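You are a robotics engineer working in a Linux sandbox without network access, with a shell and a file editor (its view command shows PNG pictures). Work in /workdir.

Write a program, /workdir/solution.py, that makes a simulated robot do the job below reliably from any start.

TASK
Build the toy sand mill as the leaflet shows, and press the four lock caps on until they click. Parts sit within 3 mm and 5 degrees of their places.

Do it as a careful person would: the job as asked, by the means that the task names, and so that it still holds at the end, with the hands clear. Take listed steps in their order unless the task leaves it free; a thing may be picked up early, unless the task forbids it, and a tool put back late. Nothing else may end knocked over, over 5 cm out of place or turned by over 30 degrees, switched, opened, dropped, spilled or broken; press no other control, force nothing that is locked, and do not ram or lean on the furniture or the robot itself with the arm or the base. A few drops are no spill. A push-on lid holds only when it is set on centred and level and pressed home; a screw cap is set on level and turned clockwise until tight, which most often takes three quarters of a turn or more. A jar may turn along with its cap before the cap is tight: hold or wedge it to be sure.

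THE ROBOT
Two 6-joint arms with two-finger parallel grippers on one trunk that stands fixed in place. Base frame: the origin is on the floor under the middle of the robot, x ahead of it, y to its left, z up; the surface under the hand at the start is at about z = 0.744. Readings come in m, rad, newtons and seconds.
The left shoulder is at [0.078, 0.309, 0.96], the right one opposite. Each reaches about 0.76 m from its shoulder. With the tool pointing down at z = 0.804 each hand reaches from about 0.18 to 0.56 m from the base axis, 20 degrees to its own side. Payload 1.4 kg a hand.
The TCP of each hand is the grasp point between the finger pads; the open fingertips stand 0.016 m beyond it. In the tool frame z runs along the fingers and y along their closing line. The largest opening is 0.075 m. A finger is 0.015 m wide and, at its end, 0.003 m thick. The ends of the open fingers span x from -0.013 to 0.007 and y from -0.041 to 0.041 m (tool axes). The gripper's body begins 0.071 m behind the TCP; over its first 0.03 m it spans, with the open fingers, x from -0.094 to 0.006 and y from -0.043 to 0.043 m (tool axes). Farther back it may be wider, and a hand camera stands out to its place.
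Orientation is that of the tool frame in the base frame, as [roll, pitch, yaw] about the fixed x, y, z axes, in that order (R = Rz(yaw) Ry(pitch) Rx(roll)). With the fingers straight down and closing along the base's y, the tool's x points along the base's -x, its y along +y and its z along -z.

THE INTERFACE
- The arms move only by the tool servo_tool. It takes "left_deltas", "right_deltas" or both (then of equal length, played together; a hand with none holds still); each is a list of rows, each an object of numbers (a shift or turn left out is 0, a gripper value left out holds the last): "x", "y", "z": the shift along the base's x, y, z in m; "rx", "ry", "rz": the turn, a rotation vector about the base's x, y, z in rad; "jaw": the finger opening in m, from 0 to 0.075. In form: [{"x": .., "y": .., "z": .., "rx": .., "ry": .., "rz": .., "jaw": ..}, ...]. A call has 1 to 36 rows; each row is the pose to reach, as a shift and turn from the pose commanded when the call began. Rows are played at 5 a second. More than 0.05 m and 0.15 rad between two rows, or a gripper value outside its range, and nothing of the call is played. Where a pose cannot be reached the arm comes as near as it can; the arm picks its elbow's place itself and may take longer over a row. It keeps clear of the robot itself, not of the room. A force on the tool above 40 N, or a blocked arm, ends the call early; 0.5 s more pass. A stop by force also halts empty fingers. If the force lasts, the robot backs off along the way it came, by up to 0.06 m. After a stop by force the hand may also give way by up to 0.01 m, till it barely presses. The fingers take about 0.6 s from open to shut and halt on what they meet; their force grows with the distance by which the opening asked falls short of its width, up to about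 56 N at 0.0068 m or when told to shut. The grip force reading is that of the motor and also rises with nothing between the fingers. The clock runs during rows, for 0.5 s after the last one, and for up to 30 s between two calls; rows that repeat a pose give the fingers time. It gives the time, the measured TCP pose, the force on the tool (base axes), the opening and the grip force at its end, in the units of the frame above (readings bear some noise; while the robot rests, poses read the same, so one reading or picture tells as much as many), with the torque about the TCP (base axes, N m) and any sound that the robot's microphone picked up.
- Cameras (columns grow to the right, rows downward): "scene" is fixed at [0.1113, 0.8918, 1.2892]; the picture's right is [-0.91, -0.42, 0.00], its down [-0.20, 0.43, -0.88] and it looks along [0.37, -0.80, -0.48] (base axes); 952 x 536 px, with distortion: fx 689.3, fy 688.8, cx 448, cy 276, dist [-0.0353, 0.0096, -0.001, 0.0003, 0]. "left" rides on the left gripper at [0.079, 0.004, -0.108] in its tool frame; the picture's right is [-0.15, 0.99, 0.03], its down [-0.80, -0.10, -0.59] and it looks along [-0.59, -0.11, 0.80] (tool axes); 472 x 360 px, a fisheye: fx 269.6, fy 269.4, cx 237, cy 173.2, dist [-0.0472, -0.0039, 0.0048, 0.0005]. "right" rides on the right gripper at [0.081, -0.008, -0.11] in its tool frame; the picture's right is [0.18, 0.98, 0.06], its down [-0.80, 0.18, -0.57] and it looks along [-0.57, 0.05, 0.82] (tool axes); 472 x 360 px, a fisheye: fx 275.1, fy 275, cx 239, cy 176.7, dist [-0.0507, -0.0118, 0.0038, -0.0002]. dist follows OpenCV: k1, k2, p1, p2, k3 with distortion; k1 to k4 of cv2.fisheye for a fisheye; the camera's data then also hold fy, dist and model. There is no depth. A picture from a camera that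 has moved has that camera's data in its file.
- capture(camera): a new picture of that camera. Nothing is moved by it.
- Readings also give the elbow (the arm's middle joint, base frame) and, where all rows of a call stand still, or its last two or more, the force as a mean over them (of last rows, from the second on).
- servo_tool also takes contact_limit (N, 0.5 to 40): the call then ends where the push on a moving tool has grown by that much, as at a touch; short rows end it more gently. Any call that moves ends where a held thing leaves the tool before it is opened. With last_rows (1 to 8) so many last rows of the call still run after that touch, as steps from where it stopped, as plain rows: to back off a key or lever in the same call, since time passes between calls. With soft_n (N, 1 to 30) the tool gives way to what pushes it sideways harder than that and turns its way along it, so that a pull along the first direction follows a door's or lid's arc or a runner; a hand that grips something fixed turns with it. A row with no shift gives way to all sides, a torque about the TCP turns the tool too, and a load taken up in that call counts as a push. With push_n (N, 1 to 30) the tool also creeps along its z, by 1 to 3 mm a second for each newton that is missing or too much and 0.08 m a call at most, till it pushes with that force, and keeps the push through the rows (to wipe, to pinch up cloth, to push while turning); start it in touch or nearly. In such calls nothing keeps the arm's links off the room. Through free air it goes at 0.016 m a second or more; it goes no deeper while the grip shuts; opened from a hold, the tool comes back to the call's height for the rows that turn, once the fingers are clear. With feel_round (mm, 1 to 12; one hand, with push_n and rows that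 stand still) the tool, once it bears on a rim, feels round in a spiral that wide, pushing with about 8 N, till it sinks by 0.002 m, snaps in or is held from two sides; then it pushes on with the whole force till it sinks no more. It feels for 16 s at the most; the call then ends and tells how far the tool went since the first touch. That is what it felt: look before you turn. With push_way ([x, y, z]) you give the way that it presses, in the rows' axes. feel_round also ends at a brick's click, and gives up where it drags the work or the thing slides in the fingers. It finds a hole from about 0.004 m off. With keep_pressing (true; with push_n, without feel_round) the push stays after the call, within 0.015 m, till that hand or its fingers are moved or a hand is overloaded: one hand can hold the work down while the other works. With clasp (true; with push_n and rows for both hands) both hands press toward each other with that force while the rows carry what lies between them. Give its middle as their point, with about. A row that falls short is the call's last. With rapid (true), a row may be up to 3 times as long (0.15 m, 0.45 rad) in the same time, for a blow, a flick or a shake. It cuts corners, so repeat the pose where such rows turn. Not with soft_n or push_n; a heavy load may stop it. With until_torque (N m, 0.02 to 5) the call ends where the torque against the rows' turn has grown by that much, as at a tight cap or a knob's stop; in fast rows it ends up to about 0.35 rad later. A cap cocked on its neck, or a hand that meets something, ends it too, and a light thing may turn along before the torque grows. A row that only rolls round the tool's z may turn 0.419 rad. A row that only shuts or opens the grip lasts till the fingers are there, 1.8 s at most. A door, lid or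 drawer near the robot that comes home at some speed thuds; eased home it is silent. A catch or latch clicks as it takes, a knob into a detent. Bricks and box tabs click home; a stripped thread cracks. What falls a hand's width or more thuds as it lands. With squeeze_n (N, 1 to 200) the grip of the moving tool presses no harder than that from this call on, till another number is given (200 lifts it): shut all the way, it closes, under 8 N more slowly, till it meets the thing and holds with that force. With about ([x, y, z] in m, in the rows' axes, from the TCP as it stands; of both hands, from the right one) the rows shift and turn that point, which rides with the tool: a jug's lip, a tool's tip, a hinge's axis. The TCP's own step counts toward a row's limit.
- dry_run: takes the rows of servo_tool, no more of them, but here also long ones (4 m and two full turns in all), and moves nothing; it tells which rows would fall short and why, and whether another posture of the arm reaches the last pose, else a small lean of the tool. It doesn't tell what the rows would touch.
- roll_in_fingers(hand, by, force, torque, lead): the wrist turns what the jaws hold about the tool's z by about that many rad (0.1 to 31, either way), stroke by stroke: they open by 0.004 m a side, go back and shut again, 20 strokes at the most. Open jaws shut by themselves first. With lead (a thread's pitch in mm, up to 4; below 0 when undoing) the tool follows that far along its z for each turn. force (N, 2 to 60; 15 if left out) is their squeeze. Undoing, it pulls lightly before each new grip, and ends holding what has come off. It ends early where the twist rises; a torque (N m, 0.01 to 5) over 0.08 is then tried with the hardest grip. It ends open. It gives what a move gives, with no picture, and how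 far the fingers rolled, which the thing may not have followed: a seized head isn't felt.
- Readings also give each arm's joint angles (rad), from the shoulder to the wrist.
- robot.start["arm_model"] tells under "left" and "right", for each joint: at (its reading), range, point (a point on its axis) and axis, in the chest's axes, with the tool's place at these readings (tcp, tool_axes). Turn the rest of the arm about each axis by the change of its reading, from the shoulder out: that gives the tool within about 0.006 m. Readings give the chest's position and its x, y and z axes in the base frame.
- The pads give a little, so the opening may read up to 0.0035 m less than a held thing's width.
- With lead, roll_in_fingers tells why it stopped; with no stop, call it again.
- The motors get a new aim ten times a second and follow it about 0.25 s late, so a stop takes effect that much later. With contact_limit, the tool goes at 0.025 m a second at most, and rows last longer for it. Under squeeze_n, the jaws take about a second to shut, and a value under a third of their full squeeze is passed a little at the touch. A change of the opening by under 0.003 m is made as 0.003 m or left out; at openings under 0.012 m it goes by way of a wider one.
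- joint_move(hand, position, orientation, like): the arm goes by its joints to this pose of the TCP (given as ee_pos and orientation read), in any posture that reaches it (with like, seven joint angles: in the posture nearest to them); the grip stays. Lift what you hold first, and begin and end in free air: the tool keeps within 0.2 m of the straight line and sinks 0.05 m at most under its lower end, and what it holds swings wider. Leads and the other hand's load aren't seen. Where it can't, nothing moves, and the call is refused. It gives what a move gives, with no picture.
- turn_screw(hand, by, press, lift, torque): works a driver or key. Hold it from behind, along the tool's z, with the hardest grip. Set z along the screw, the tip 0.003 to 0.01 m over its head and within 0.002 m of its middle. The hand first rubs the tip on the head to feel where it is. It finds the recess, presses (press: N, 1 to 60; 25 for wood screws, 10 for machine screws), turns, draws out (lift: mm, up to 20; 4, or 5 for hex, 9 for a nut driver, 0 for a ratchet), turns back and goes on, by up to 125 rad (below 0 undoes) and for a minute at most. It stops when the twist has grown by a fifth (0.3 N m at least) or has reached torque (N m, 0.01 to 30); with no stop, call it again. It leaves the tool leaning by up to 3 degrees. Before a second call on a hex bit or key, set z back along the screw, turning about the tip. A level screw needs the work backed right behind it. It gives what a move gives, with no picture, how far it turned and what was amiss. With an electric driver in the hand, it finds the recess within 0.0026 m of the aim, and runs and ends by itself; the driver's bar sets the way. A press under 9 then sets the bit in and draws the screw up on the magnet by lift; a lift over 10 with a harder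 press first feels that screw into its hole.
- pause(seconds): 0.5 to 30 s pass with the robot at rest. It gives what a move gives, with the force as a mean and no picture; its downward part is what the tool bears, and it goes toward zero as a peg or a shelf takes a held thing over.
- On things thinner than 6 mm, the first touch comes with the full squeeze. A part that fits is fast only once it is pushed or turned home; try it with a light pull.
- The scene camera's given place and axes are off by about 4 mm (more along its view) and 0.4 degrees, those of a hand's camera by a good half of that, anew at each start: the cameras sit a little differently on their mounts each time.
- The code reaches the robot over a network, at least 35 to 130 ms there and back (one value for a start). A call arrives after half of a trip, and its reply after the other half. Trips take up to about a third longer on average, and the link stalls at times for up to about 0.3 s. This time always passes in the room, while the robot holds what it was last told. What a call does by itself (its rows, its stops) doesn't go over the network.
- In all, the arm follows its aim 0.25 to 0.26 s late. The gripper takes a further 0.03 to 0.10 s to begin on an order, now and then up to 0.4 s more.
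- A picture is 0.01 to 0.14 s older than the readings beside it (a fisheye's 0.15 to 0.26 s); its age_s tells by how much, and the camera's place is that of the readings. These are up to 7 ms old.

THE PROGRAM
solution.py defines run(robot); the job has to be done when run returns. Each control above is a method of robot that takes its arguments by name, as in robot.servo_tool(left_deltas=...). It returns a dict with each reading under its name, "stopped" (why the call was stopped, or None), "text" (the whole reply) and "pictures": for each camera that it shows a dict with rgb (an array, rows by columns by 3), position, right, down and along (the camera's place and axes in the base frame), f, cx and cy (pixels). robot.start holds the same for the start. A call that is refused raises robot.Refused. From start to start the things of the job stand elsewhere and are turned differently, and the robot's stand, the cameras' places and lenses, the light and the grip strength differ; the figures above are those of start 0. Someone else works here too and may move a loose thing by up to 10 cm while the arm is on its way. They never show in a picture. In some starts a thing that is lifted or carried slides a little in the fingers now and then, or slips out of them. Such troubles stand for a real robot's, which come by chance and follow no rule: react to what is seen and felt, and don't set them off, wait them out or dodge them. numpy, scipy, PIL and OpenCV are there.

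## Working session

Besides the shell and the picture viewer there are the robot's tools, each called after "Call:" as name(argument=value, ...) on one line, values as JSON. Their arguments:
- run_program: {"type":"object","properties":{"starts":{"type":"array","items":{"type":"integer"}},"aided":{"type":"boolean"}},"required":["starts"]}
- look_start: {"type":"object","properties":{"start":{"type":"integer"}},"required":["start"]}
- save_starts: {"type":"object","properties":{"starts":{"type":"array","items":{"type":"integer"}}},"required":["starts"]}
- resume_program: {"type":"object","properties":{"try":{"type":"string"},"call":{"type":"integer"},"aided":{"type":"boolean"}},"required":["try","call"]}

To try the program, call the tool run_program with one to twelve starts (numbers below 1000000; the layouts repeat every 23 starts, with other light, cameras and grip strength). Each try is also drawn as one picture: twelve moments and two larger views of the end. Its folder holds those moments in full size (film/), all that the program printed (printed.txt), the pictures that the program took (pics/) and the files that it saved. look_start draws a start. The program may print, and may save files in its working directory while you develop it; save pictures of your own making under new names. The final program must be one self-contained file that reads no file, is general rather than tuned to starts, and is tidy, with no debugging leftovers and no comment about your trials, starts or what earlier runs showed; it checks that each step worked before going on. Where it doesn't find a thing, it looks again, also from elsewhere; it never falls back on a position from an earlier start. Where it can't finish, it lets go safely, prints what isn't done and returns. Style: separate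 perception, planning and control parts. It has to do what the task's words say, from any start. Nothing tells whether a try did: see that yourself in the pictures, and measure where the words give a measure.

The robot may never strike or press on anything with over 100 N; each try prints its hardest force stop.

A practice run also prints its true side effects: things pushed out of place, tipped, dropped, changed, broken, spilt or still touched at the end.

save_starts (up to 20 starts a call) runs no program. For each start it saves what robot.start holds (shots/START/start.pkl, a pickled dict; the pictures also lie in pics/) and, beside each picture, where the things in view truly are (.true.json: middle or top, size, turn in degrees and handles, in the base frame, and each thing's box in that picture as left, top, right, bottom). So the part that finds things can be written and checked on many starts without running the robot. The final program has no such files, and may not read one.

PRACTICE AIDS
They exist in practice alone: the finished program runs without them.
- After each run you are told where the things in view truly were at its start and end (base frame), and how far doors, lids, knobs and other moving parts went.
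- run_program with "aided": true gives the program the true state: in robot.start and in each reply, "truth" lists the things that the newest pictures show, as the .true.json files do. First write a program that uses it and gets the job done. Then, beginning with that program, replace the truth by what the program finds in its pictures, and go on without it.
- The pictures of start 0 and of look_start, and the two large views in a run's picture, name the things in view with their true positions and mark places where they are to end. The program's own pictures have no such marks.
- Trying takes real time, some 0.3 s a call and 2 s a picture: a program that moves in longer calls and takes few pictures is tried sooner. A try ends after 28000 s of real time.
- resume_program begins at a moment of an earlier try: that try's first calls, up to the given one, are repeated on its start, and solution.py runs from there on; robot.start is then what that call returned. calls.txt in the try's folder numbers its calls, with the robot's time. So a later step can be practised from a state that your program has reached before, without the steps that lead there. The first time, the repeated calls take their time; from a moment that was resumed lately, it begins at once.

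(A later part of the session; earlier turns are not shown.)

View /workdir/v/a.jpg

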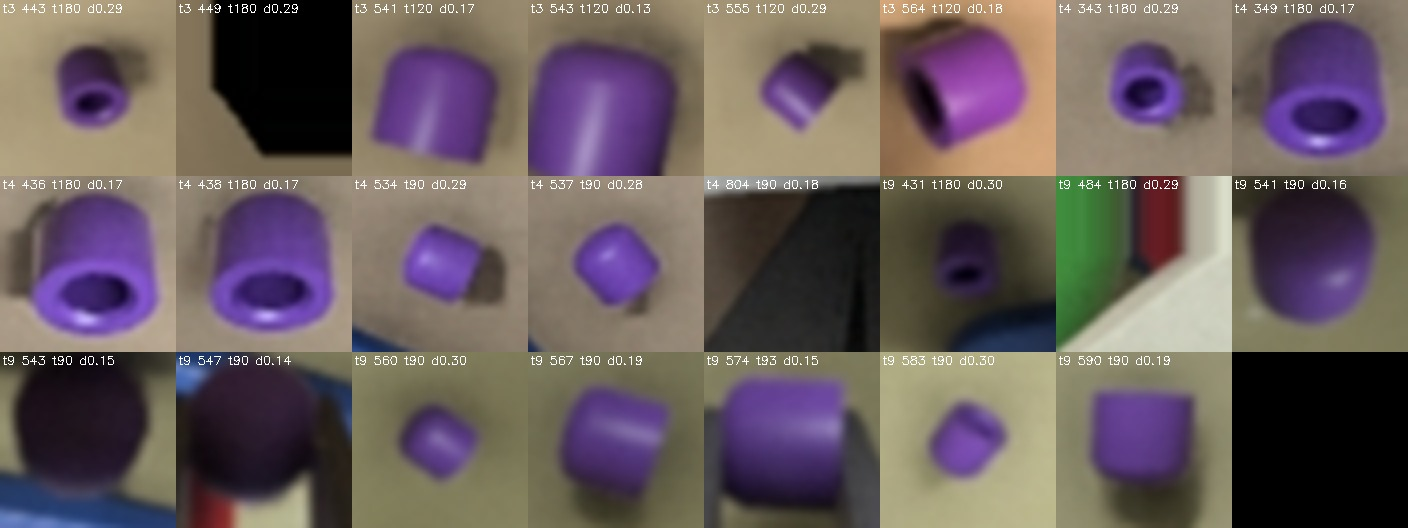

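```bash
cd /workdir && ls && wc -l src/*.py && cat mk.sh && cat ed.py && ls runs | tail -30
```

```text
__pycache__
att.py
bak
cal.pkl
cal.py
d.sh
dev.py
dims.json
ed.py
g.py
gm.py
gz.py
kin.pkl
layouts.pkl
lib.py
mk.sh
mv.sh
o1
o2
o3
o4
p.py
pics
plot.py
runs
shots
solution.py
src
st.py
start0
sv
t1.py
t10.py
t11.py
t12.py
t13.py
t14.py
t15.py
t16.py
t17.py
t18.py
t19.py
t2.py
t20.py
t21.py
t22.py
t23.py
t24.py
t25.py
t26.py
t27.py
t28.py
t29.py
t3.py
t30.py
t31.py
t32.py
t33.py
t34.py
t35.py
t36.py
t37.py
t38.py
t39.py
t4.py
t40.py
t41.py
t42.py
t43.py
t44.py
t45.py
t46.py
t47.py
t48.py
t49.py
t5.py
t50.py
t51.py
t52.py
t53.py
t54.py
t55.py
t56.py
t57.py
t58.py
t6.py
t7.py
t8.py
t9.py
tools.py
v
   174 src/a_head.py
   192 src/b_shapes.py
    97 src/b_shapes_dev.py
   211 src/c_vis_dev.py
   305 src/c_vision.py
   731 src/d_world.py
    19 src/e0.py
    39 src/e1.py
    27 src/e2.py
    51 src/e3.py
   540 src/e_plan.py
   167 src/f_control.py
   474 src/g_task.py
     6 src/h_run.py
    36 src/x_dbg.py
    13 src/x_drop.py
    26 src/x_log.py
    14 src/x_run.py
  3122 total
#!/bin/bash
# mk.sh dev-tail : builds a dev solution
cat $(ls src/[a-h]_*.py | grep -v dev) src/x_log.py "$@" > solution.py && python3 -m py_compile solution.py
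def sub(path,a,b,n=1):
    path='/workdir/src/'+path
    s=open(path).read();assert s.count(a)>=1,(path,a);assert n==0 or s.count(a)==1,('many',a);open(path,'w').write(s.replace(a,b))
def between(path,a,b,new):
    """Replace from the start of a up to (not including) b; b None = to the end."""
    path='/workdir/src/'+path
    s=open(path).read();i=s.index(a);j=len(s) if b is None else s.index(b,i+1);open(path,'w').write(s[:i]+new+s[j:])
013_start25
013_start31
013_start34
013_start39
013_start40
013_start63
014_start23
014_start27
014_start28
014_start30
014_start34
014_start38
014_start44
014_start57
015_start28
015_start34
015_start51
015_start54
015_start57
015_start62
015_start80
015_start86
016_start0
016_start1
016_start2
016_start3
016_start4
016_start6
016_start7
016_start9
```

```bash
cd /workdir && cat src/a_head.py src/b_shapes.py
```

```text
import os; os.environ["OPENBLAS_NUM_THREADS"] = "1"  # dev
import collections
import functools
import itertools
import math

import cv2
import numpy as np
from scipy import ndimage
from scipy.spatial import ConvexHull, cKDTree
from scipy.spatial.transform import Rotation

# ======================================================================================
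# Geometry and arm kinematics
# ======================================================================================

EX, EY, EZ = np.eye(3)
HANDS = ("left", "right")


def unit(v):
    v = np.asarray(v, float)
    return v / np.maximum(np.linalg.norm(v, axis=-1, keepdims=True), 1e-12)


def rot(vector):
    return cv2.Rodrigues(np.asarray(vector, float))[0]


def rotvec(matrix):
    return Rotation.from_matrix(matrix).as_rotvec()


def pose(position=(0, 0, 0), turn=None):
    T = np.eye(4)
    T[:3, 3] = position
    if turn is not None:
        T[:3, :3] = turn
    return T


def inverse(T):
    return pose(-T[:3, :3].T @ T[:3, 3], T[:3, :3].T)


def apply(T, points):
    return np.asarray(points, float) @ T[:3, :3].T + T[:3, 3]


def shifted(T, shift):
    return pose(T[:3, 3] + shift, T[:3, :3])


def difference(A, B):
    """Shift and turn, in the outer frame's axes, that take pose B to pose A."""
    return np.r_[A[:3, 3] - B[:3, 3], rotvec(A[:3, :3] @ B[:3, :3].T)]


def apart(A, B):
    """The distance between two poses; a turn counts as the way it takes at a part's size."""
    return np.linalg.norm(difference(A, B) * [1, 1, 1, 0.05, 0.05, 0.05])


def moved(T, step):
    return pose(T[:3, 3] + step[:3], rot(step[3:6]) @ T[:3, :3])


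def skew(v):
    return np.array([[0, -v[2], v[1]], [v[2], 0, -v[0]], [-v[1], v[0], 0]])


def adjoint(T):
    """Takes a twist (velocity at the origin, turn) from the pose's frame to the outer frame."""
    A = np.zeros((6, 6))
    A[:3, :3] = A[3:, 3:] = T[:3, :3]
    A[:3, 3:] = skew(T[:3, 3]) @ T[:3, :3]
    return A


def turning(a, b):
    """The shortest turn that takes direction a to direction b."""
    axis = np.cross(a, b)
    return rot(unit(axis) * math.atan2(np.linalg.norm(axis), np.dot(a, b)))


def read_pose(reply, hand):
    return pose(reply[hand + "_ee_pos"], Rotation.from_euler("xyz", reply[hand + "_orientation"]).as_matrix())


def heading(T):
    return math.atan2(T[1, 0], T[0, 0])


def wrap(angle, period=2 * math.pi):
    return (angle + period / 2) % period - period / 2


class Kinematics:
    """Closed-form model of one arm. Joints: yaw, shoulder, elbow, wrist pitch, wrist swing, roll."""

    OFFSET, UPPER, FORE, FORE_BEND, WRIST = 0.02, 0.264, 0.2523, -0.24, 0.0743
    TCP = np.array([0.044, 0.0, 0.166])
    LOW = np.array([-1.9, -1.0, 0.36, -1.535, -1.535, -2.059])
    HIGH = np.array([1.9, 2.059, 2.9, 1.535, 1.535, 2.059])

    def __init__(self, hand, start):
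        self.hand = hand
        axis_point = start["arm_model"][hand]["point"][0]
        self.origin = np.array([axis_point[0], axis_point[1], round(start["chest position"][2], 3)])

    def joints(self, reply):
        """The joint angles that fit both the joint readings and the finer reading of the tool's pose."""
        q, s = reply[self.hand + "_joint angles"], -1 if self.hand == "left" else 1
        q = np.array([s * q[0], q[1], q[3], q[4], s * (q[5] - math.pi / 2), s * q[6]])
        weights = np.array([12, 12, 12, 2, 2, 2])
        J, error = self.jacobian(q) * weights[:, None], difference(read_pose(reply, self.hand), self.forward(q))
        return q + np.linalg.solve(J.T @ J + np.eye(6), J.T @ (error * weights))

    def chain(self, q):
        """Tool pose, and a point on and the direction of each joint's axis."""
        yaw = rot(EZ * q[0])
        out, side = yaw[:, 0], yaw[:, 1]
        along = lambda angle: out * math.sin(angle) + EZ * math.cos(angle)
        shoulder = self.origin + self.OFFSET * out
        elbow = shoulder + self.UPPER * along(q[1])
        wrist = elbow + self.FORE * along(q[1] + q[2] + self.FORE_BEND)
        pitch = q[1] + q[2] + q[3]
        centre = wrist + self.WRIST * along(pitch)
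        pitched = yaw @ rot(EY * pitch)
        tool = pitched @ rot(EX * q[4]) @ rot(EZ * q[5])
        points = np.array([self.origin, shoulder, elbow, wrist, centre, centre])
        axes = np.array([EZ, side, side, side, pitched[:, 0], tool[:, 2]])
        return pose(centre + tool @ self.TCP, tool), points, axes

    def forward(self, q):
        return self.chain(q)[0]

    def jacobian(self, q, point=(0, 0, 0)):
        """Slopes of the shift of a point on the tool, and of the tool's turn."""
        T, points, axes = self.chain(q)
        return np.vstack([np.cross(axes, apply(T, point) - points).T, axes.T])

    def inverse(self, T):
        """Joint angles for one tool pose or a stack of them. Beyond reach the elbow is at its limit."""
        R = T[..., :3, :3]
        x, y, z = np.moveaxis(T[..., :3, 3] - R @ self.TCP - self.origin, -1, 0)
        yaw = np.arctan2(y, x)
        cos, sin = np.cos(yaw)[..., None], np.sin(yaw)[..., None]
        out, side = cos * R[..., 0, :] + sin * R[..., 1, :], cos * R[..., 1, :] - sin * R[..., 0, :]
        swing, roll = -np.arcsin(np.clip(side[..., 2], -1, 1)), np.arctan2(side[..., 0], side[..., 1])
        pitch = np.arctan2(out[..., 2], R[..., 2, 2]) % (2 * math.pi)
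        r, h = np.hypot(x, y) - self.OFFSET - self.WRIST * np.sin(pitch), z - self.WRIST * np.cos(pitch)
        cos_bend = (r * r + h * h - self.UPPER ** 2 - self.FORE ** 2) / (2 * self.UPPER * self.FORE)
        bend = np.arccos(np.clip(cos_bend, -1, math.cos(self.LOW[2] + self.FORE_BEND)))
        shoulder = np.arctan2(r, h) - np.arctan2(self.FORE * np.sin(bend), self.UPPER + self.FORE * np.cos(bend))
        elbow = bend - self.FORE_BEND
        return np.stack([yaw, shoulder, elbow, pitch - shoulder - elbow, swing, roll], -1)

    def slack(self, q):
        """Distance in rad to the nearest joint limit."""
        return np.minimum(q - self.LOW, self.HIGH - q).min(-1)

    def nearest(self, T, margin=0.05):
        """Joint angles that put the tool at this pose, leaning it as little as the joints' limits ask for."""
        side = unit(np.cross(EZ, T[:3, 3] - self.origin))
        q, lean = self.inverse(T), 0.0
        for step in (0.03, 0.001) if self.slack(q) < margin else ():
            leans = np.array(sorted(lean + step * np.arange(-30, 31), key=abs))
            poses = np.tile(T, (len(leans), 1, 1))
            poses[:, :3, :3] = Rotation.from_rotvec(np.outer(leans, side)).as_matrix() @ T[:3, :3]
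            options = self.inverse(poses)
            best = np.minimum(self.slack(options), margin).argmax()
            q, lean = options[best], leans[best]
        return np.clip(q, self.LOW, self.HIGH)


# ======================================================================================
# Shapes of the parts and of the robot (mm; the kit's true scale is measured at run time)
# ======================================================================================

PIN_X, PIN_Y, PIN_RADIUS, PIN_HEIGHT = 38.27, 34.45, 4.88, 13.5
PLATE_HEIGHT, POST_RADIUS = 11.3, 9.27
POST_HEIGHT = {"short": 55.6, "tall": 83.7}
BAR_TOP = {"short": 37.0, "tall": 47.5}
PADDLE_RADIUS, DRUM_RADIUS = {"big": 36.1, "small": 26.6}, {"big": 29.55, "small": 20.5}
DRUM_HALF, AXLE_RADIUS = 16.15, 3.9
DECK_THICKNESS, DECK_SINK, COLLAR_RADIUS, COLLAR_TOP = 5.0, 1.3, 23.6, 21.0
HOPPER_RADIUS, HOPPER_WALL, HOPPER_HEIGHT, LEDGE_HEIGHT = 35.8, 2.0, 52.6, 46.2
SPOUT_RADIUS, SPOUT_HEIGHT = 18.5, 10.2
SIEVE_RADIUS, KNOB_RADIUS, KNOB_TOP, CAP_RADIUS, CAP_HEIGHT = 32.67, 7.8, 22.4, 9.08, 15.2
TIP_LENGTH, TIP_HALF = 16.5, 6.5
BEAM_FRONT, BEAM_HALF, BEAM_FOOT, BEAM_TOP = 160, 440, 780, 860
KIT = {"base": 1, "tall": 2, "short": 2, "hopper": 1, "sieve": 1, "big": 1, "small": 1, "deck": 1, "cap": 4}
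NAMES = {"base": "mill base", "short": "short side frame", "tall": "tall side frame", "big": "big paddle wheel",
         "small": "small paddle wheel", "deck": "top deck", "cap": "lock cap", "hopper": "sand hopper",
         "sieve": "hopper sieve"}
FRAMES, WHEELS, ROUND = ("short", "tall"), ("big", "small"), ("cap", "hopper", "sieve")
PINNED = FRAMES + ("deck", "cap")
LEANS = {kind: np.radians(angles) for kind, angles in {
    "base": [0], "short": [0, 90], "tall": [0, 90], "big": [0, 44], "small": [0, 35], "deck": [0], "cap": [0, 90],
    "hopper": [0, 68, 180], "sieve": [0, 142]}.items()}
CORNERS = [(1, 1), (1, -1), (-1, -1), (-1, 1)]
MM = 0.001


def lean_of(kind, T):
    """How far a part at this pose leans from the way it stands in the mill."""
    return math.asin(min(abs(T[2, 1]), 1)) if kind in WHEELS else math.acos(np.clip(T[2, 2], -1, 1))


def symmetries(kind):
    count = 24 if kind in ROUND else 2
    return np.array([pose(turn=rot(EZ * 2 * math.pi * k / count)) for k in range(count)])


class Piece:
    """A convex solid, given by its corners."""

    def __init__(self, corners, edged):
        self.corners = np.asarray(corners, float) * MM
        self.centre = (self.corners.min(0) + self.corners.max(0)) / 2
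        self.radius = np.linalg.norm(self.corners - self.centre, axis=1).max()
        self.planes = np.unique(ConvexHull(self.corners).equations.round(7), axis=0)
        self.edged = edged

    def distance(self, points):
        return (points @ self.planes[:, :3].T + self.planes[:, 3]).max(1)


class Shape:
    """A union of convex pieces. Pictures are searched for the outlines of the edged pieces and for the marks:
    level loops, each with the depth of the wall below it."""

    def __init__(self, edged=(), plain=(), marks=()):
        self.pieces = [Piece(p, True) for p in edged] + [Piece(p, False) for p in plain]
        self.marks = [(loop * MM, wall * MM) for loop, wall in marks]
        self.corners = np.vstack([p.corners for p in self.pieces])
        self.low, self.high = self.corners.min(0), self.corners.max(0)
        self.centre = (self.low + self.high) / 2
        self.radius = np.linalg.norm(self.corners - self.centre, axis=1).max()

    def distance(self, points):
        return np.min([piece.distance(points) for piece in self.pieces], axis=0)

    @functools.lru_cache(maxsize=None)
    def spread(self, count, depth):
        """Well spread points that lie at least that deep inside."""
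        points = np.random.default_rng(0).uniform(self.low, self.high, (12000, 3))
        points = np.vstack([points, self.corners])
        distance = self.distance(points)
        points = points[distance <= max(-depth, 0.6 * distance.min()) + 1e-6]
        gaps, chosen = np.linalg.norm(points - self.centre, axis=1) + 0.01, []
        for _ in range(count):
            chosen.append(points[gaps.argmax()])
            gaps = np.minimum(gaps, np.linalg.norm(points - chosen[-1], axis=1))
        return np.array(chosen)

    def skin(self):
        """Points on the surface, about 4 mm apart."""
        points = [self.corners]
        for piece in self.pieces:
            for triangle in piece.corners[ConvexHull(piece.corners).simplices]:
                n = int(np.linalg.norm(triangle - triangle[[1, 2, 0]], axis=1).max() / 0.004) + 1
                points.append(np.array([(i, j, n - i - j) for i in range(n + 1) for j in range(n + 1 - i)]) @ triangle / n)
        points = np.vstack(points)
        points = points[self.distance(points) > -0.0003]
        return points[np.unique((points / 0.004).round(), axis=0, return_index=True)[1]]


def circle(radius, count, x=0.0, y=0.0):
    angle = np.arange(count) * 2 * math.pi / count
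    radius = radius * (1 + (math.pi / count) ** 2 / 3)
    return np.c_[x + radius * np.cos(angle), y + radius * np.sin(angle)]


def level(outline, z):
    return np.c_[outline, np.full(len(outline), float(z))]


def lathe(profile, count, x=0.0, y=0.0):
    return np.vstack([level(circle(r, count, x, y), z) for r, z in profile])


def domed(radius, foot, top, fillet):
    return [(radius, foot)] + [(radius - fillet * (1 - math.cos(a)), top - fillet * (1 - math.sin(a)))
                               for a in np.radians([0, 30, 60, 90])]


def box(x, y, z):
    return np.array(list(itertools.product(x, y, z)), float)


def pin(x, y, foot):
    return lathe(domed(PIN_RADIUS, foot, foot + PIN_HEIGHT, 3.25), 12, x, y)


def base_shape():
    def rim(inset, z):
        angle = np.radians(np.arange(0, 91, 11.25))
        corner = np.c_[61.6 + (29 - inset) * np.cos(angle), 33.9 + (29 - inset) * np.sin(angle)]
        return level(np.vstack([corner * signs for signs in CORNERS]), z)
    plate = np.vstack([rim(1.35, 0), rim(0, 1.2), rim(0, PLATE_HEIGHT - 1.75), rim(1.75, PLATE_HEIGHT)])
    return Shape([plate] + [pin(i * PIN_X, j * PIN_Y, PLATE_HEIGHT) for i, j in CORNERS])


def frame_shape(kind):
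    top, bar = POST_HEIGHT[kind], BAR_TOP[kind]
    horn = [(4.65, 0), (4.65, 7.2), (7.2, 11.8), (12.6, 11.8), (18.9, 0)]
    pieces = [box((-31, 31), (-4.75, 4.75), (bar - 14.9, bar))]
    for side in (1, -1):
        pieces += [lathe([(POST_RADIUS, 0), (POST_RADIUS, top - 1.6), (POST_RADIUS - 1.6, top)], 20, side * PIN_X),
                   pin(side * PIN_X, 0, top),
                   np.array([(side * x, y, bar + z) for y in (-4.75, 4.75) for x, z in horn])]
    return Shape(pieces)


def wheel_shape(kind):
    rollers = [(DRUM_RADIUS[kind], DRUM_HALF, 28), (6.55, 28.25, 14), (AXLE_RADIUS, 44.75, 12)]
    paddle = box((-PADDLE_RADIUS[kind], PADDLE_RADIUS[kind]), (-DRUM_HALF, DRUM_HALF), (-1.4, 1.4))
    return Shape([lathe([(r, -half), (r, half)], count)[:, [0, 2, 1]] for r, half, count in rollers]
                 + [paddle @ rot(EY * math.radians(22.5 + 45 * k)).T for k in range(4)])


def deck_shape():
    holes = [(level(circle(4.53, 14, i * PIN_X, j * PIN_Y), DECK_THICKNESS), 0) for i, j in CORNERS]
    edge = level(np.array(CORNERS) * [52.2, 48.14], DECK_THICKNESS)
    return Shape(plain=[np.vstack([edge, edge * [1, 1, 0]]),
                        lathe([(COLLAR_RADIUS, DECK_THICKNESS), (COLLAR_RADIUS, COLLAR_TOP)], 28)],
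                 marks=holes + [(edge, DECK_THICKNESS)])


def hopper_shape():
    outer, inner = circle(HOPPER_RADIUS, 24), circle(HOPPER_RADIUS - HOPPER_WALL, 24)
    sectors = [np.vstack([outer[[k - 1, k]], inner[[k - 1, k]]]) for k in range(24)]
    rim = [np.vstack([level(sector, 43.5), level(sector, HOPPER_HEIGHT)]) for sector in sectors]
    funnel = lathe([(20.5, SPOUT_HEIGHT), (HOPPER_RADIUS - 0.2, 43.5), (HOPPER_RADIUS - 0.2, LEDGE_HEIGHT)], 24)
    return Shape(rim + [lathe([(SPOUT_RADIUS, 0), (SPOUT_RADIUS, SPOUT_HEIGHT)], 24)], [funnel])


def finger_shape(side):
    """In tool axes, with the pad's face at y = 0."""
    tip = [(5.9, -0.1, 16.5), (5.9, 2.8, 16.5), (-7.2, -0.1, 16.5), (-7.2, 2.8, 16.5), (5.55, 8.1, -12),
           (5.55, 1.4, -55), (5.55, 15, -55), (-50, 1.4, -35), (-50, 12, -35), (-50, 1.4, -55), (-50, 15, -55)]
    root = [(5.5, 8, -12), (-20, 8, -12), (5.5, 27, -50), (5.5, 27, -58), (5.5, 1, -58), (-50, 1, -35),
            (-95, 1, -52), (-95, 1, -58), (-95, 25, -58), (-95, 25, -52)]
    return Shape([np.array(tip) * [1, side, 1]], [np.array(root) * [1, side, 1]])


SHAPES = {
    "base": base_shape(), "deck": deck_shape(), "hopper": hopper_shape(),
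    "short": frame_shape("short"), "tall": frame_shape("tall"),
    "big": wheel_shape("big"), "small": wheel_shape("small"),
    "sieve": Shape([lathe([(SIEVE_RADIUS, 0), (SIEVE_RADIUS, 2.3)], 32),
                    lathe([(KNOB_RADIUS, 2.3), (KNOB_RADIUS, KNOB_TOP - 1.5), (KNOB_RADIUS - 1.5, KNOB_TOP)], 16)]),
    "cap": Shape([lathe(domed(CAP_RADIUS, 0, CAP_HEIGHT, 4.0), 20)]),
    "finger+": finger_shape(1), "finger-": finger_shape(-1),
    "palm": Shape(plain=[box((-94, 7), (-46, 46), (-86, -55)), lathe([(32, -86), (32, -200)], 10, -44)]),
    "bracket": Shape(plain=[box((-15, 75), (-12, 12), (-128, -114)), box((70, 100), (-22, 22), (-136, -105))]),
    "link": Shape(plain=[lathe([(45, -30), (45, 290)], 8)]),
    "wrist": Shape(plain=[lathe([(48, -40), (48, 105)], 8)]),
    "beam": Shape(plain=[box((0, BEAM_FRONT + 6), (-BEAM_HALF, BEAM_HALF), (BEAM_FOOT, BEAM_TOP + 4))]),
}
# How the sieve can rest in the hopper: on the ledge, with some play, or cocked with one side on the rim.
SIEVE_RESTS = ([pose(MM * spot) for spot in level(np.vstack([(0, 0), circle(0.8, 6)]), LEDGE_HEIGHT)]
               + [pose(MM * spot, rot(0.11 * unit(np.cross(spot, EZ)))) for spot in level(circle(1.8, 12), LEDGE_HEIGHT + 3.2)])
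```

```bash
cd /workdir && cat src/c_vision.py
```

```text
# ======================================================================================
# Perception: pictures, colours and edges
# ======================================================================================

PAINT = {"base": "blue", "short": "red", "sieve": "red", "small": "orange", "tall": "green", "big": "yellow",
         "hopper": "yellow", "cap": "purple", "deck": "white"}
# Range of hue in degrees, usual chroma, and usual chroma distance from the table top.
COLOURS = {"blue": (195, 246, (-0.41, -0.33), 0.75), "red": (-25, 26, (0.68, 0.08), 0.48),
           "orange": (0, 37, (0.6, 0.22), 0.38), "yellow": (27, 66, (0.47, 0.49), 0.38),
           "green": (80, 160, (-0.19, 0.45), 0.48), "purple": (250, 325, (0.06, -0.42), 0.58)}
USUAL_TABLE = np.array([0.2, 0.16])


def chroma(rgb):
    """Hue and saturation as a point in the plane."""
    r, g, b = rgb[..., 0], rgb[..., 1], rgb[..., 2]
    top = np.maximum(np.maximum(r, g), b) + 6
    return np.stack([(r - (g + b) / 2) / top, (g - b) * 0.866 / top], -1)


def likeness(colours, paint, table):
    """How much chroma values look like a paint rather than like the table, from 0 to 1."""
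    if paint == "white":
        way = unit(np.array([0.04, 0.03]) - table)
        near = np.clip((0.24 - np.linalg.norm(colours - (table + 0.18 * way), axis=-1)) / 0.08, 0, 1)
        return near * np.clip(((colours - table) @ way - 0.05) / 0.06, 0, 1)
    low, high, usual, contrast = COLOURS[paint]
    hue = np.degrees(np.arctan2(colours[..., 1], colours[..., 0]))
    inside = (high - low) / 2 - np.abs(wrap(hue - (low + high) / 2, 360))
    strength = (colours - table) @ unit(usual - table) / contrast
    return np.clip(0.5 + inside / 8, 0, 1) * np.clip((strength - 0.3) / 0.4, 0, 1)


class Picture:
    """A picture, its lens, and the arms' postures when it was taken."""

    def __init__(self, name, data, postures):
        self.name, self.postures = name, dict(postures)
        self.rgb = np.ascontiguousarray(data["rgb"])
        self.height, self.width = self.rgb.shape[:2]
        self.focal = np.array([data["f"], data.get("fy", data["f"])], float)
        self.middle = np.array([data["cx"], data["cy"]], float)
        self.dist = np.array(data.get("dist", np.zeros(5)), float)
        self.fisheye = data.get("model") == "fisheye"
        u, _, vt = np.linalg.svd(np.array([data["right"], data["down"], data["along"]], float).T)
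        self.stated = self.camera = pose(data["position"], u @ vt)
        self.table = USUAL_TABLE
        self.matches = {}

    def project(self, points):
        k = self.dist
        if self.fisheye:
            r = np.hypot(points[:, 0], points[:, 1]) + 1e-12
            angle = np.arctan2(r, points[:, 2])
            a = np.minimum(angle, 1.3) ** 2
            flat = points[:, :2] * (angle * (1 + a * (k[0] + a * (k[1] + a * (k[2] + a * k[3])))) / r)[:, None]
        else:
            x, y = (points[:, :2] / np.maximum(points[:, 2:], 1e-3)).T
            a = np.minimum(x * x + y * y, 1.5)
            gain = 1 + a * (k[0] + a * (k[1] + a * k[4]))
            flat = np.c_[x * gain + 2 * k[2] * x * y + k[3] * (a + 2 * x * x),
                         y * gain + k[2] * (a + 2 * y * y) + 2 * k[3] * x * y]
        return flat * self.focal + self.middle

    def rays(self, pixels):
        flat = (np.asarray(pixels, float) - self.middle) / self.focal
        k = self.dist
        if self.fisheye:
            r = np.hypot(flat[:, 0], flat[:, 1]) + 1e-12
            angle = r
            for _ in range(6):
                a = np.minimum(angle, 1.3) ** 2
                angle = r / (1 + a * (k[0] + a * (k[1] + a * (k[2] + a * k[3]))))
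            return np.c_[flat * (np.sin(angle) / r)[:, None], np.cos(angle)]
        guess = np.c_[flat, np.ones(len(flat))]
        for _ in range(4):
            guess[:, :2] += flat - (self.project(guess) - self.middle) / self.focal
        return unit(guess)

    def locate(self, points):
        """Pixels of points in the room."""
        return self.project(apply(inverse(self.camera), points))

    def inside(self, pixels, margin=3):
        u, v = pixels[..., 0], pixels[..., 1]
        ok = (u > margin) & (v > margin) & (u < self.width - 1 - margin) & (v < self.height - 1 - margin)
        if self.fisheye:
            ok &= np.hypot(u - self.middle[0], v - self.middle[1]) < 0.94 * self.focal[0] - margin
        return ok

    def sample(self, pixels):
        return cv2.remap(self.rgb, pixels.astype(np.float32), None, cv2.INTER_LINEAR,
                         borderMode=cv2.BORDER_REPLICATE).astype(np.float32)

    def table_tint(self, spot):
        """The chroma of the table top around a spot on it, or None if too little of it shows."""
        pixels = self.locate(spot + level(np.vstack([circle(r, 60) for r in np.arange(0.08, 0.22, 0.015)]), 0))
        rgb = self.sample(pixels[None])[0][self.inside(pixels)]
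        colours = chroma(rgb)
        plausible = (np.linalg.norm(colours - USUAL_TABLE, axis=1) < 0.19) & (rgb.max(1) > 100)
        return np.median(colours[plausible], 0) if plausible.sum() > 60 else None


def shown(pictures, part):
    """True or False where pictures tell whether a part is where it is believed to be, else None.
    Parts of the mill hide each other, so for them one good view is enough."""
    counts, shares = np.array([picture.matches.get(part, (0, 0.0)) for picture in pictures]).T
    if part.built and np.any((counts >= 15) & (shares >= 0.55)):
        return True
    return None if counts.sum() < 10 else bool(counts @ shares >= 0.55 * counts.sum())


def landmarks(picture):
    """The share of the standing parts' edges that a picture matches, and how many separate things match."""
    matches = [(part, count, share) for part, (count, share) in picture.matches.items() if part.holder not in HANDS]
    total = sum(count for _, count, _ in matches)
    things = {part.holder or part for part, count, share in matches if count >= 10 and share > 0.6}
    return sum(count * share for _, count, share in matches) / total if total >= 30 else 1.0, len(things)


def first_hits(bodies, rays):
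    """Index of and distance to the nearest body on each ray. A body is (kind, pose in the camera, scale)."""
    def cone(to, radius):
        reach = to @ to - radius ** 2
        return math.sqrt(reach) if reach > 0 else -np.inf

    which, depth = np.full(len(rays), -1), np.full(len(rays), np.inf)
    for index, (kind, T, scale) in enumerate(bodies):
        shape = SHAPES[kind]
        eye = -T[:3, :3].T @ T[:3, 3] / scale
        near = np.flatnonzero(rays @ (T[:3, :3] @ (shape.centre - eye)) > cone(shape.centre - eye, shape.radius))
        if not len(near):
            continue
        local = rays[near] @ T[:3, :3]
        for piece in shape.pieces:
            some = np.flatnonzero(local @ (piece.centre - eye) > cone(piece.centre - eye, piece.radius))
            if not len(some):
                continue
            height = piece.planes[:, :3] @ eye + piece.planes[:, 3]
            front = height > 0
            if not front.any():
                continue
            nearness = (piece.planes[:, :3] / -height[:, None]) @ local[some].T
            enter, leave = nearness[front].min(0), nearness[~front].max(0)
            hit = (enter > 0) & (enter >= leave)
            rows, distance = near[some[hit]], scale / enter[hit]
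            closer = distance < depth[rows]
            which[rows[closer]], depth[rows[closer]] = index, distance[closer]
    return which, depth


def loops(shape, eye):
    """The closed outlines of a shape as seen from a point, each with its wall's depth if it is a mark, else -1."""
    for piece in shape.pieces:
        if piece.edged:
            way = piece.centre - eye
            way /= math.sqrt(way @ way)
            side = skew(way)[:, 2 if abs(way[2]) < 0.9 else 0]
            seen = (piece.corners - eye) @ np.array([side, skew(way) @ side, way]).T
            if seen[:, 2].min() > 0.005:
                flat = (seen[:, :2] / seen[:, 2:]).astype(np.float32)
                yield piece.corners[cv2.convexHull(flat, clockwise=False, returnPoints=False)[:, 0]], -1
    yield from (mark for mark in shape.marks if eye[2] > mark[0][0, 2])


class Outline:
    """Points on the visible outlines of some bodies, each with its outward direction in the picture."""

    def __init__(self, picture, bodies, wanted, spacing=3.0):
        rows = [(np.zeros(0, int), np.zeros(0)) + (np.zeros((0, 3)),) * 4]
        for index in wanted:
            kind, T, scale = bodies[index]
            for local, ahead, wall in self.trace(picture, SHAPES[kind], T, scale, spacing):
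                rows.append((np.full(len(local), index), np.full(len(local), wall), local,
                             *(apply(T, p * scale) for p in (local, ahead, local - max(wall, 0) / 2 * EZ))))
        self.body, wall, self.local, self.point, ahead, below = (np.concatenate(c) for c in zip(*rows))
        self.pixel, self.is_mark = picture.project(self.point), wall >= 0
        along = unit(picture.project(ahead) - self.pixel)
        self.normal = np.c_[along[:, 1], -along[:, 0]]
        # Where a mark's wall shows, the light decides whether its top or its foot makes the edge.
        self.vague = np.maximum(((picture.project(below) - self.pixel) * self.normal).sum(1), 0)
        walled = self.vague > 0
        self.local[walled, 2] -= wall[walled] / 2
        self.point[walled], self.pixel[walled] = below[walled], picture.project(below[walled])
        self.keep(picture.inside(self.pixel, 4) & (self.point[:, 2] > 0.01))
        self.keep(self.visible(picture, bodies))

    @staticmethod
    def trace(picture, shape, T, scale, spacing):
        centre = apply(T, shape.centre * scale)
        size = 1.2 * shape.radius / np.linalg.norm(centre) * picture.focal[0]
        if not picture.inside(picture.project(centre[None]), -size)[0]:
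            return
        eye = -T[:3, :3].T @ T[:3, 3] / scale
        for loop, wall in loops(shape, eye):
            loop = np.concatenate([loop, loop[:1]])
            length = np.linalg.norm(np.diff(unit(loop - eye), axis=0), axis=1) * picture.focal[0] + 1e-9
            ends = np.cumsum(length)
            count = max(int(ends[-1] / spacing), 4)
            at = (np.arange(count) + 0.5) * ends[-1] / count
            k = np.searchsorted(ends, at)
            pace = (loop[k + 1] - loop[k]) / length[k, None]
            local = loop[k + 1] - pace * (ends[k] - at)[:, None]
            yield local, local + 0.05 * pace, wall

    def visible(self, picture, bodies):
        """Which points are neither hidden nor in front of something of the same colour."""
        offsets = np.array([-3.0, -0.8, 1.0, 3.0])
        probes = self.pixel + self.normal * offsets[:, None, None]
        which, depth = (a.reshape(4, -1) for a in first_hits(bodies, picture.rays(probes.reshape(-1, 2))))
        paints = np.array([PAINT.get(b[0], "dark").replace("orange", "red") for b in bodies] + [""])
        distance = np.linalg.norm(self.point, axis=1)
        own = (which[1] == self.body) & ((which[0] == self.body) | (depth[0] > distance))
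        clear = ((paints[which[2:]] != paints[self.body]) & (depth[2:] > distance - 0.006)).all(0)
        on_face = (depth > distance - 0.002 - 4 * np.abs(offsets[:, None]) * distance / picture.focal[0]).all(0)
        on_tip = (paints[self.body] != "dark") | (self.local[:, 2] > np.where(self.local[:, 0] < -0.01, -0.02, -0.008))
        return own & on_tip & np.where(self.is_mark, on_face, clear)

    def keep(self, mask):
        for name, value in list(vars(self).items()):
            setattr(self, name, value[mask])

    def profiles(self, picture, offsets):
        spots = self.pixel[:, None] + self.normal[:, None] * offsets[..., None]
        along = np.c_[-self.normal[:, 1], self.normal[:, 0]][:, None] * 0.6
        return (picture.sample(spots + along) + picture.sample(spots - along)) / 2

    def seek(self, picture, bodies, reach):
        """Find each point's edge within its reach (pixels): its weight, and the plane of sight that holds it."""
        self.weight, self.plane = np.zeros(0), np.zeros((0, 3))
        if not len(self.body):
            return
        paints = np.array([PAINT.get(b[0], "dark") for b in bodies])[self.body]
        rough, clearness = self.colour_step(picture, paints, reach + self.vague)
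        found, steepness = self.steepest(picture, rough, (paints != "dark") & (paints != "white"))
        edge = self.pixel + self.normal * found[:, None]
        self.weight = np.clip((clearness - 0.2) / 0.3, 0, 1) * np.clip(steepness / 6, 0, 1) * picture.inside(edge)
        beside = edge + np.c_[-self.normal[:, 1], self.normal[:, 0]] * 0.5
        self.plane = unit(np.cross(picture.rays(beside), picture.rays(edge)))
        self.plane *= picture.focal[0] / np.linalg.norm(self.point, axis=1, keepdims=True)

    def colour_step(self, picture, paints, reach):
        """Where along each normal the body's colour ends, and how clearly."""
        half = int(math.ceil(reach.max()))
        offsets = np.arange(-half - 3.0, half + 4.0)
        rgb = self.profiles(picture, offsets[None])
        like = np.zeros(rgb.shape[:2])
        for paint in np.unique(paints):
            some = rgb[paints == paint]
            if paint == "dark":
                light = some.max(2)
                value = np.clip(1.5 - (light - np.minimum(light.min(1, keepdims=True), 100)) / 35, 0, 1)
            else:
                value = likeness(chroma(some), paint, picture.table)
            if paint == "white":
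                light = np.log(some.min(2) + 8)
                brightest = ndimage.maximum_filter1d(light * (value > 0.5), 9, axis=1)
                value *= np.clip(1.15 + (light - brightest) / 0.35, 0, 1)
            like[paints == paint] = value
        steps = ndimage.correlate1d(like, np.array([1, 1, 1, 0, -1, -1, -1]) / 3, axis=1)[:, 3:-3]
        share = offsets[3:-3] / reach[:, None]
        best = (steps * (1 - 0.5 * share ** 2) - 9 * (np.abs(share) > 1)).argmax(1)
        return offsets[3:-3][best], steps[np.arange(len(best)), best]

    def steepest(self, picture, rough, coloured):
        """The edge to a fraction of a pixel. On coloured bodies, mere shading counts for little."""
        offsets = np.arange(-8, 9) * 0.5
        rgb = self.profiles(picture, rough[:, None] + offsets)
        own = rgb[:, 2:5].mean(1)
        change, shade = rgb[:, -5:-2].mean(1) - own, unit(own)
        change -= 0.75 * coloured[:, None] * shade * (change * shade).sum(1, keepdims=True)
        signal = np.einsum("nkc,nc->nk", rgb, unit(change))
        slope = signal[:, 2:] - signal[:, :-2]
        window = slope[:, 3:-3].argmax(1)[:, None] + np.arange(7)
        slope = np.take_along_axis(slope, window, 1)
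        mass = np.maximum(slope - 0.4 * slope[:, 3:4], 0) + 1e-6
        return rough + (mass * offsets[1:-1][window]).sum(1) / mass.sum(1), slope[:, 3]

    def equations(self, index, T, scale, swell, spread):
        """One body's residuals in pixels, their slopes by its twist, scale and swell, their weights for a robust
        fit with this spread, and how well each point is matched."""
        own = self.body == index
        arm = self.local[own] @ T[:3, :3].T
        point, plane = arm * scale + T[:3, 3], self.plane[own]
        slopes = np.c_[plane, np.cross(point, plane), (plane * arm).sum(1), np.ones(len(point))]
        residual, vague = (plane * point).sum(1) + swell, self.vague[own]
        weight = self.weight[own] / (spread ** 2 + residual ** 2 + (3 * vague) ** 2)
        return residual, slopes, weight, self.weight[own] * (np.abs(residual) < 2.2 * spread + vague)

    def common_shift(self, picture, bodies, reach):
        """Take as the edges the one shift of the whole picture that puts the outlines best on their colours."""
        paints = np.array([PAINT.get(b[0], "dark") for b in bodies])[self.body]
        colours = chroma(cv2.blur(picture.rgb, (5, 5)).astype(np.float32))
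        steps = np.arange(-reach, reach + 1, 2.5)
        shifts = np.stack(np.meshgrid(steps, steps), -1).reshape(-1, 1, 2)
        score = -4 * (shifts[:, 0] ** 2).sum(1) / reach ** 2
        for paint in set(paints) & set(COLOURS):
            like = likeness(colours, paint, picture.table).astype(np.float32)
            for sign in (1, -1):
                spots = (self.pixel - sign * 3.5 * self.normal)[paints == paint] + shifts
                score += sign * cv2.remap(like, spots.astype(np.float32), None, cv2.INTER_NEAREST,
                                          borderMode=cv2.BORDER_REPLICATE).sum(1)
        self.pixel = self.pixel + shifts[score.argmax()] * (paints != "dark")[:, None]
```

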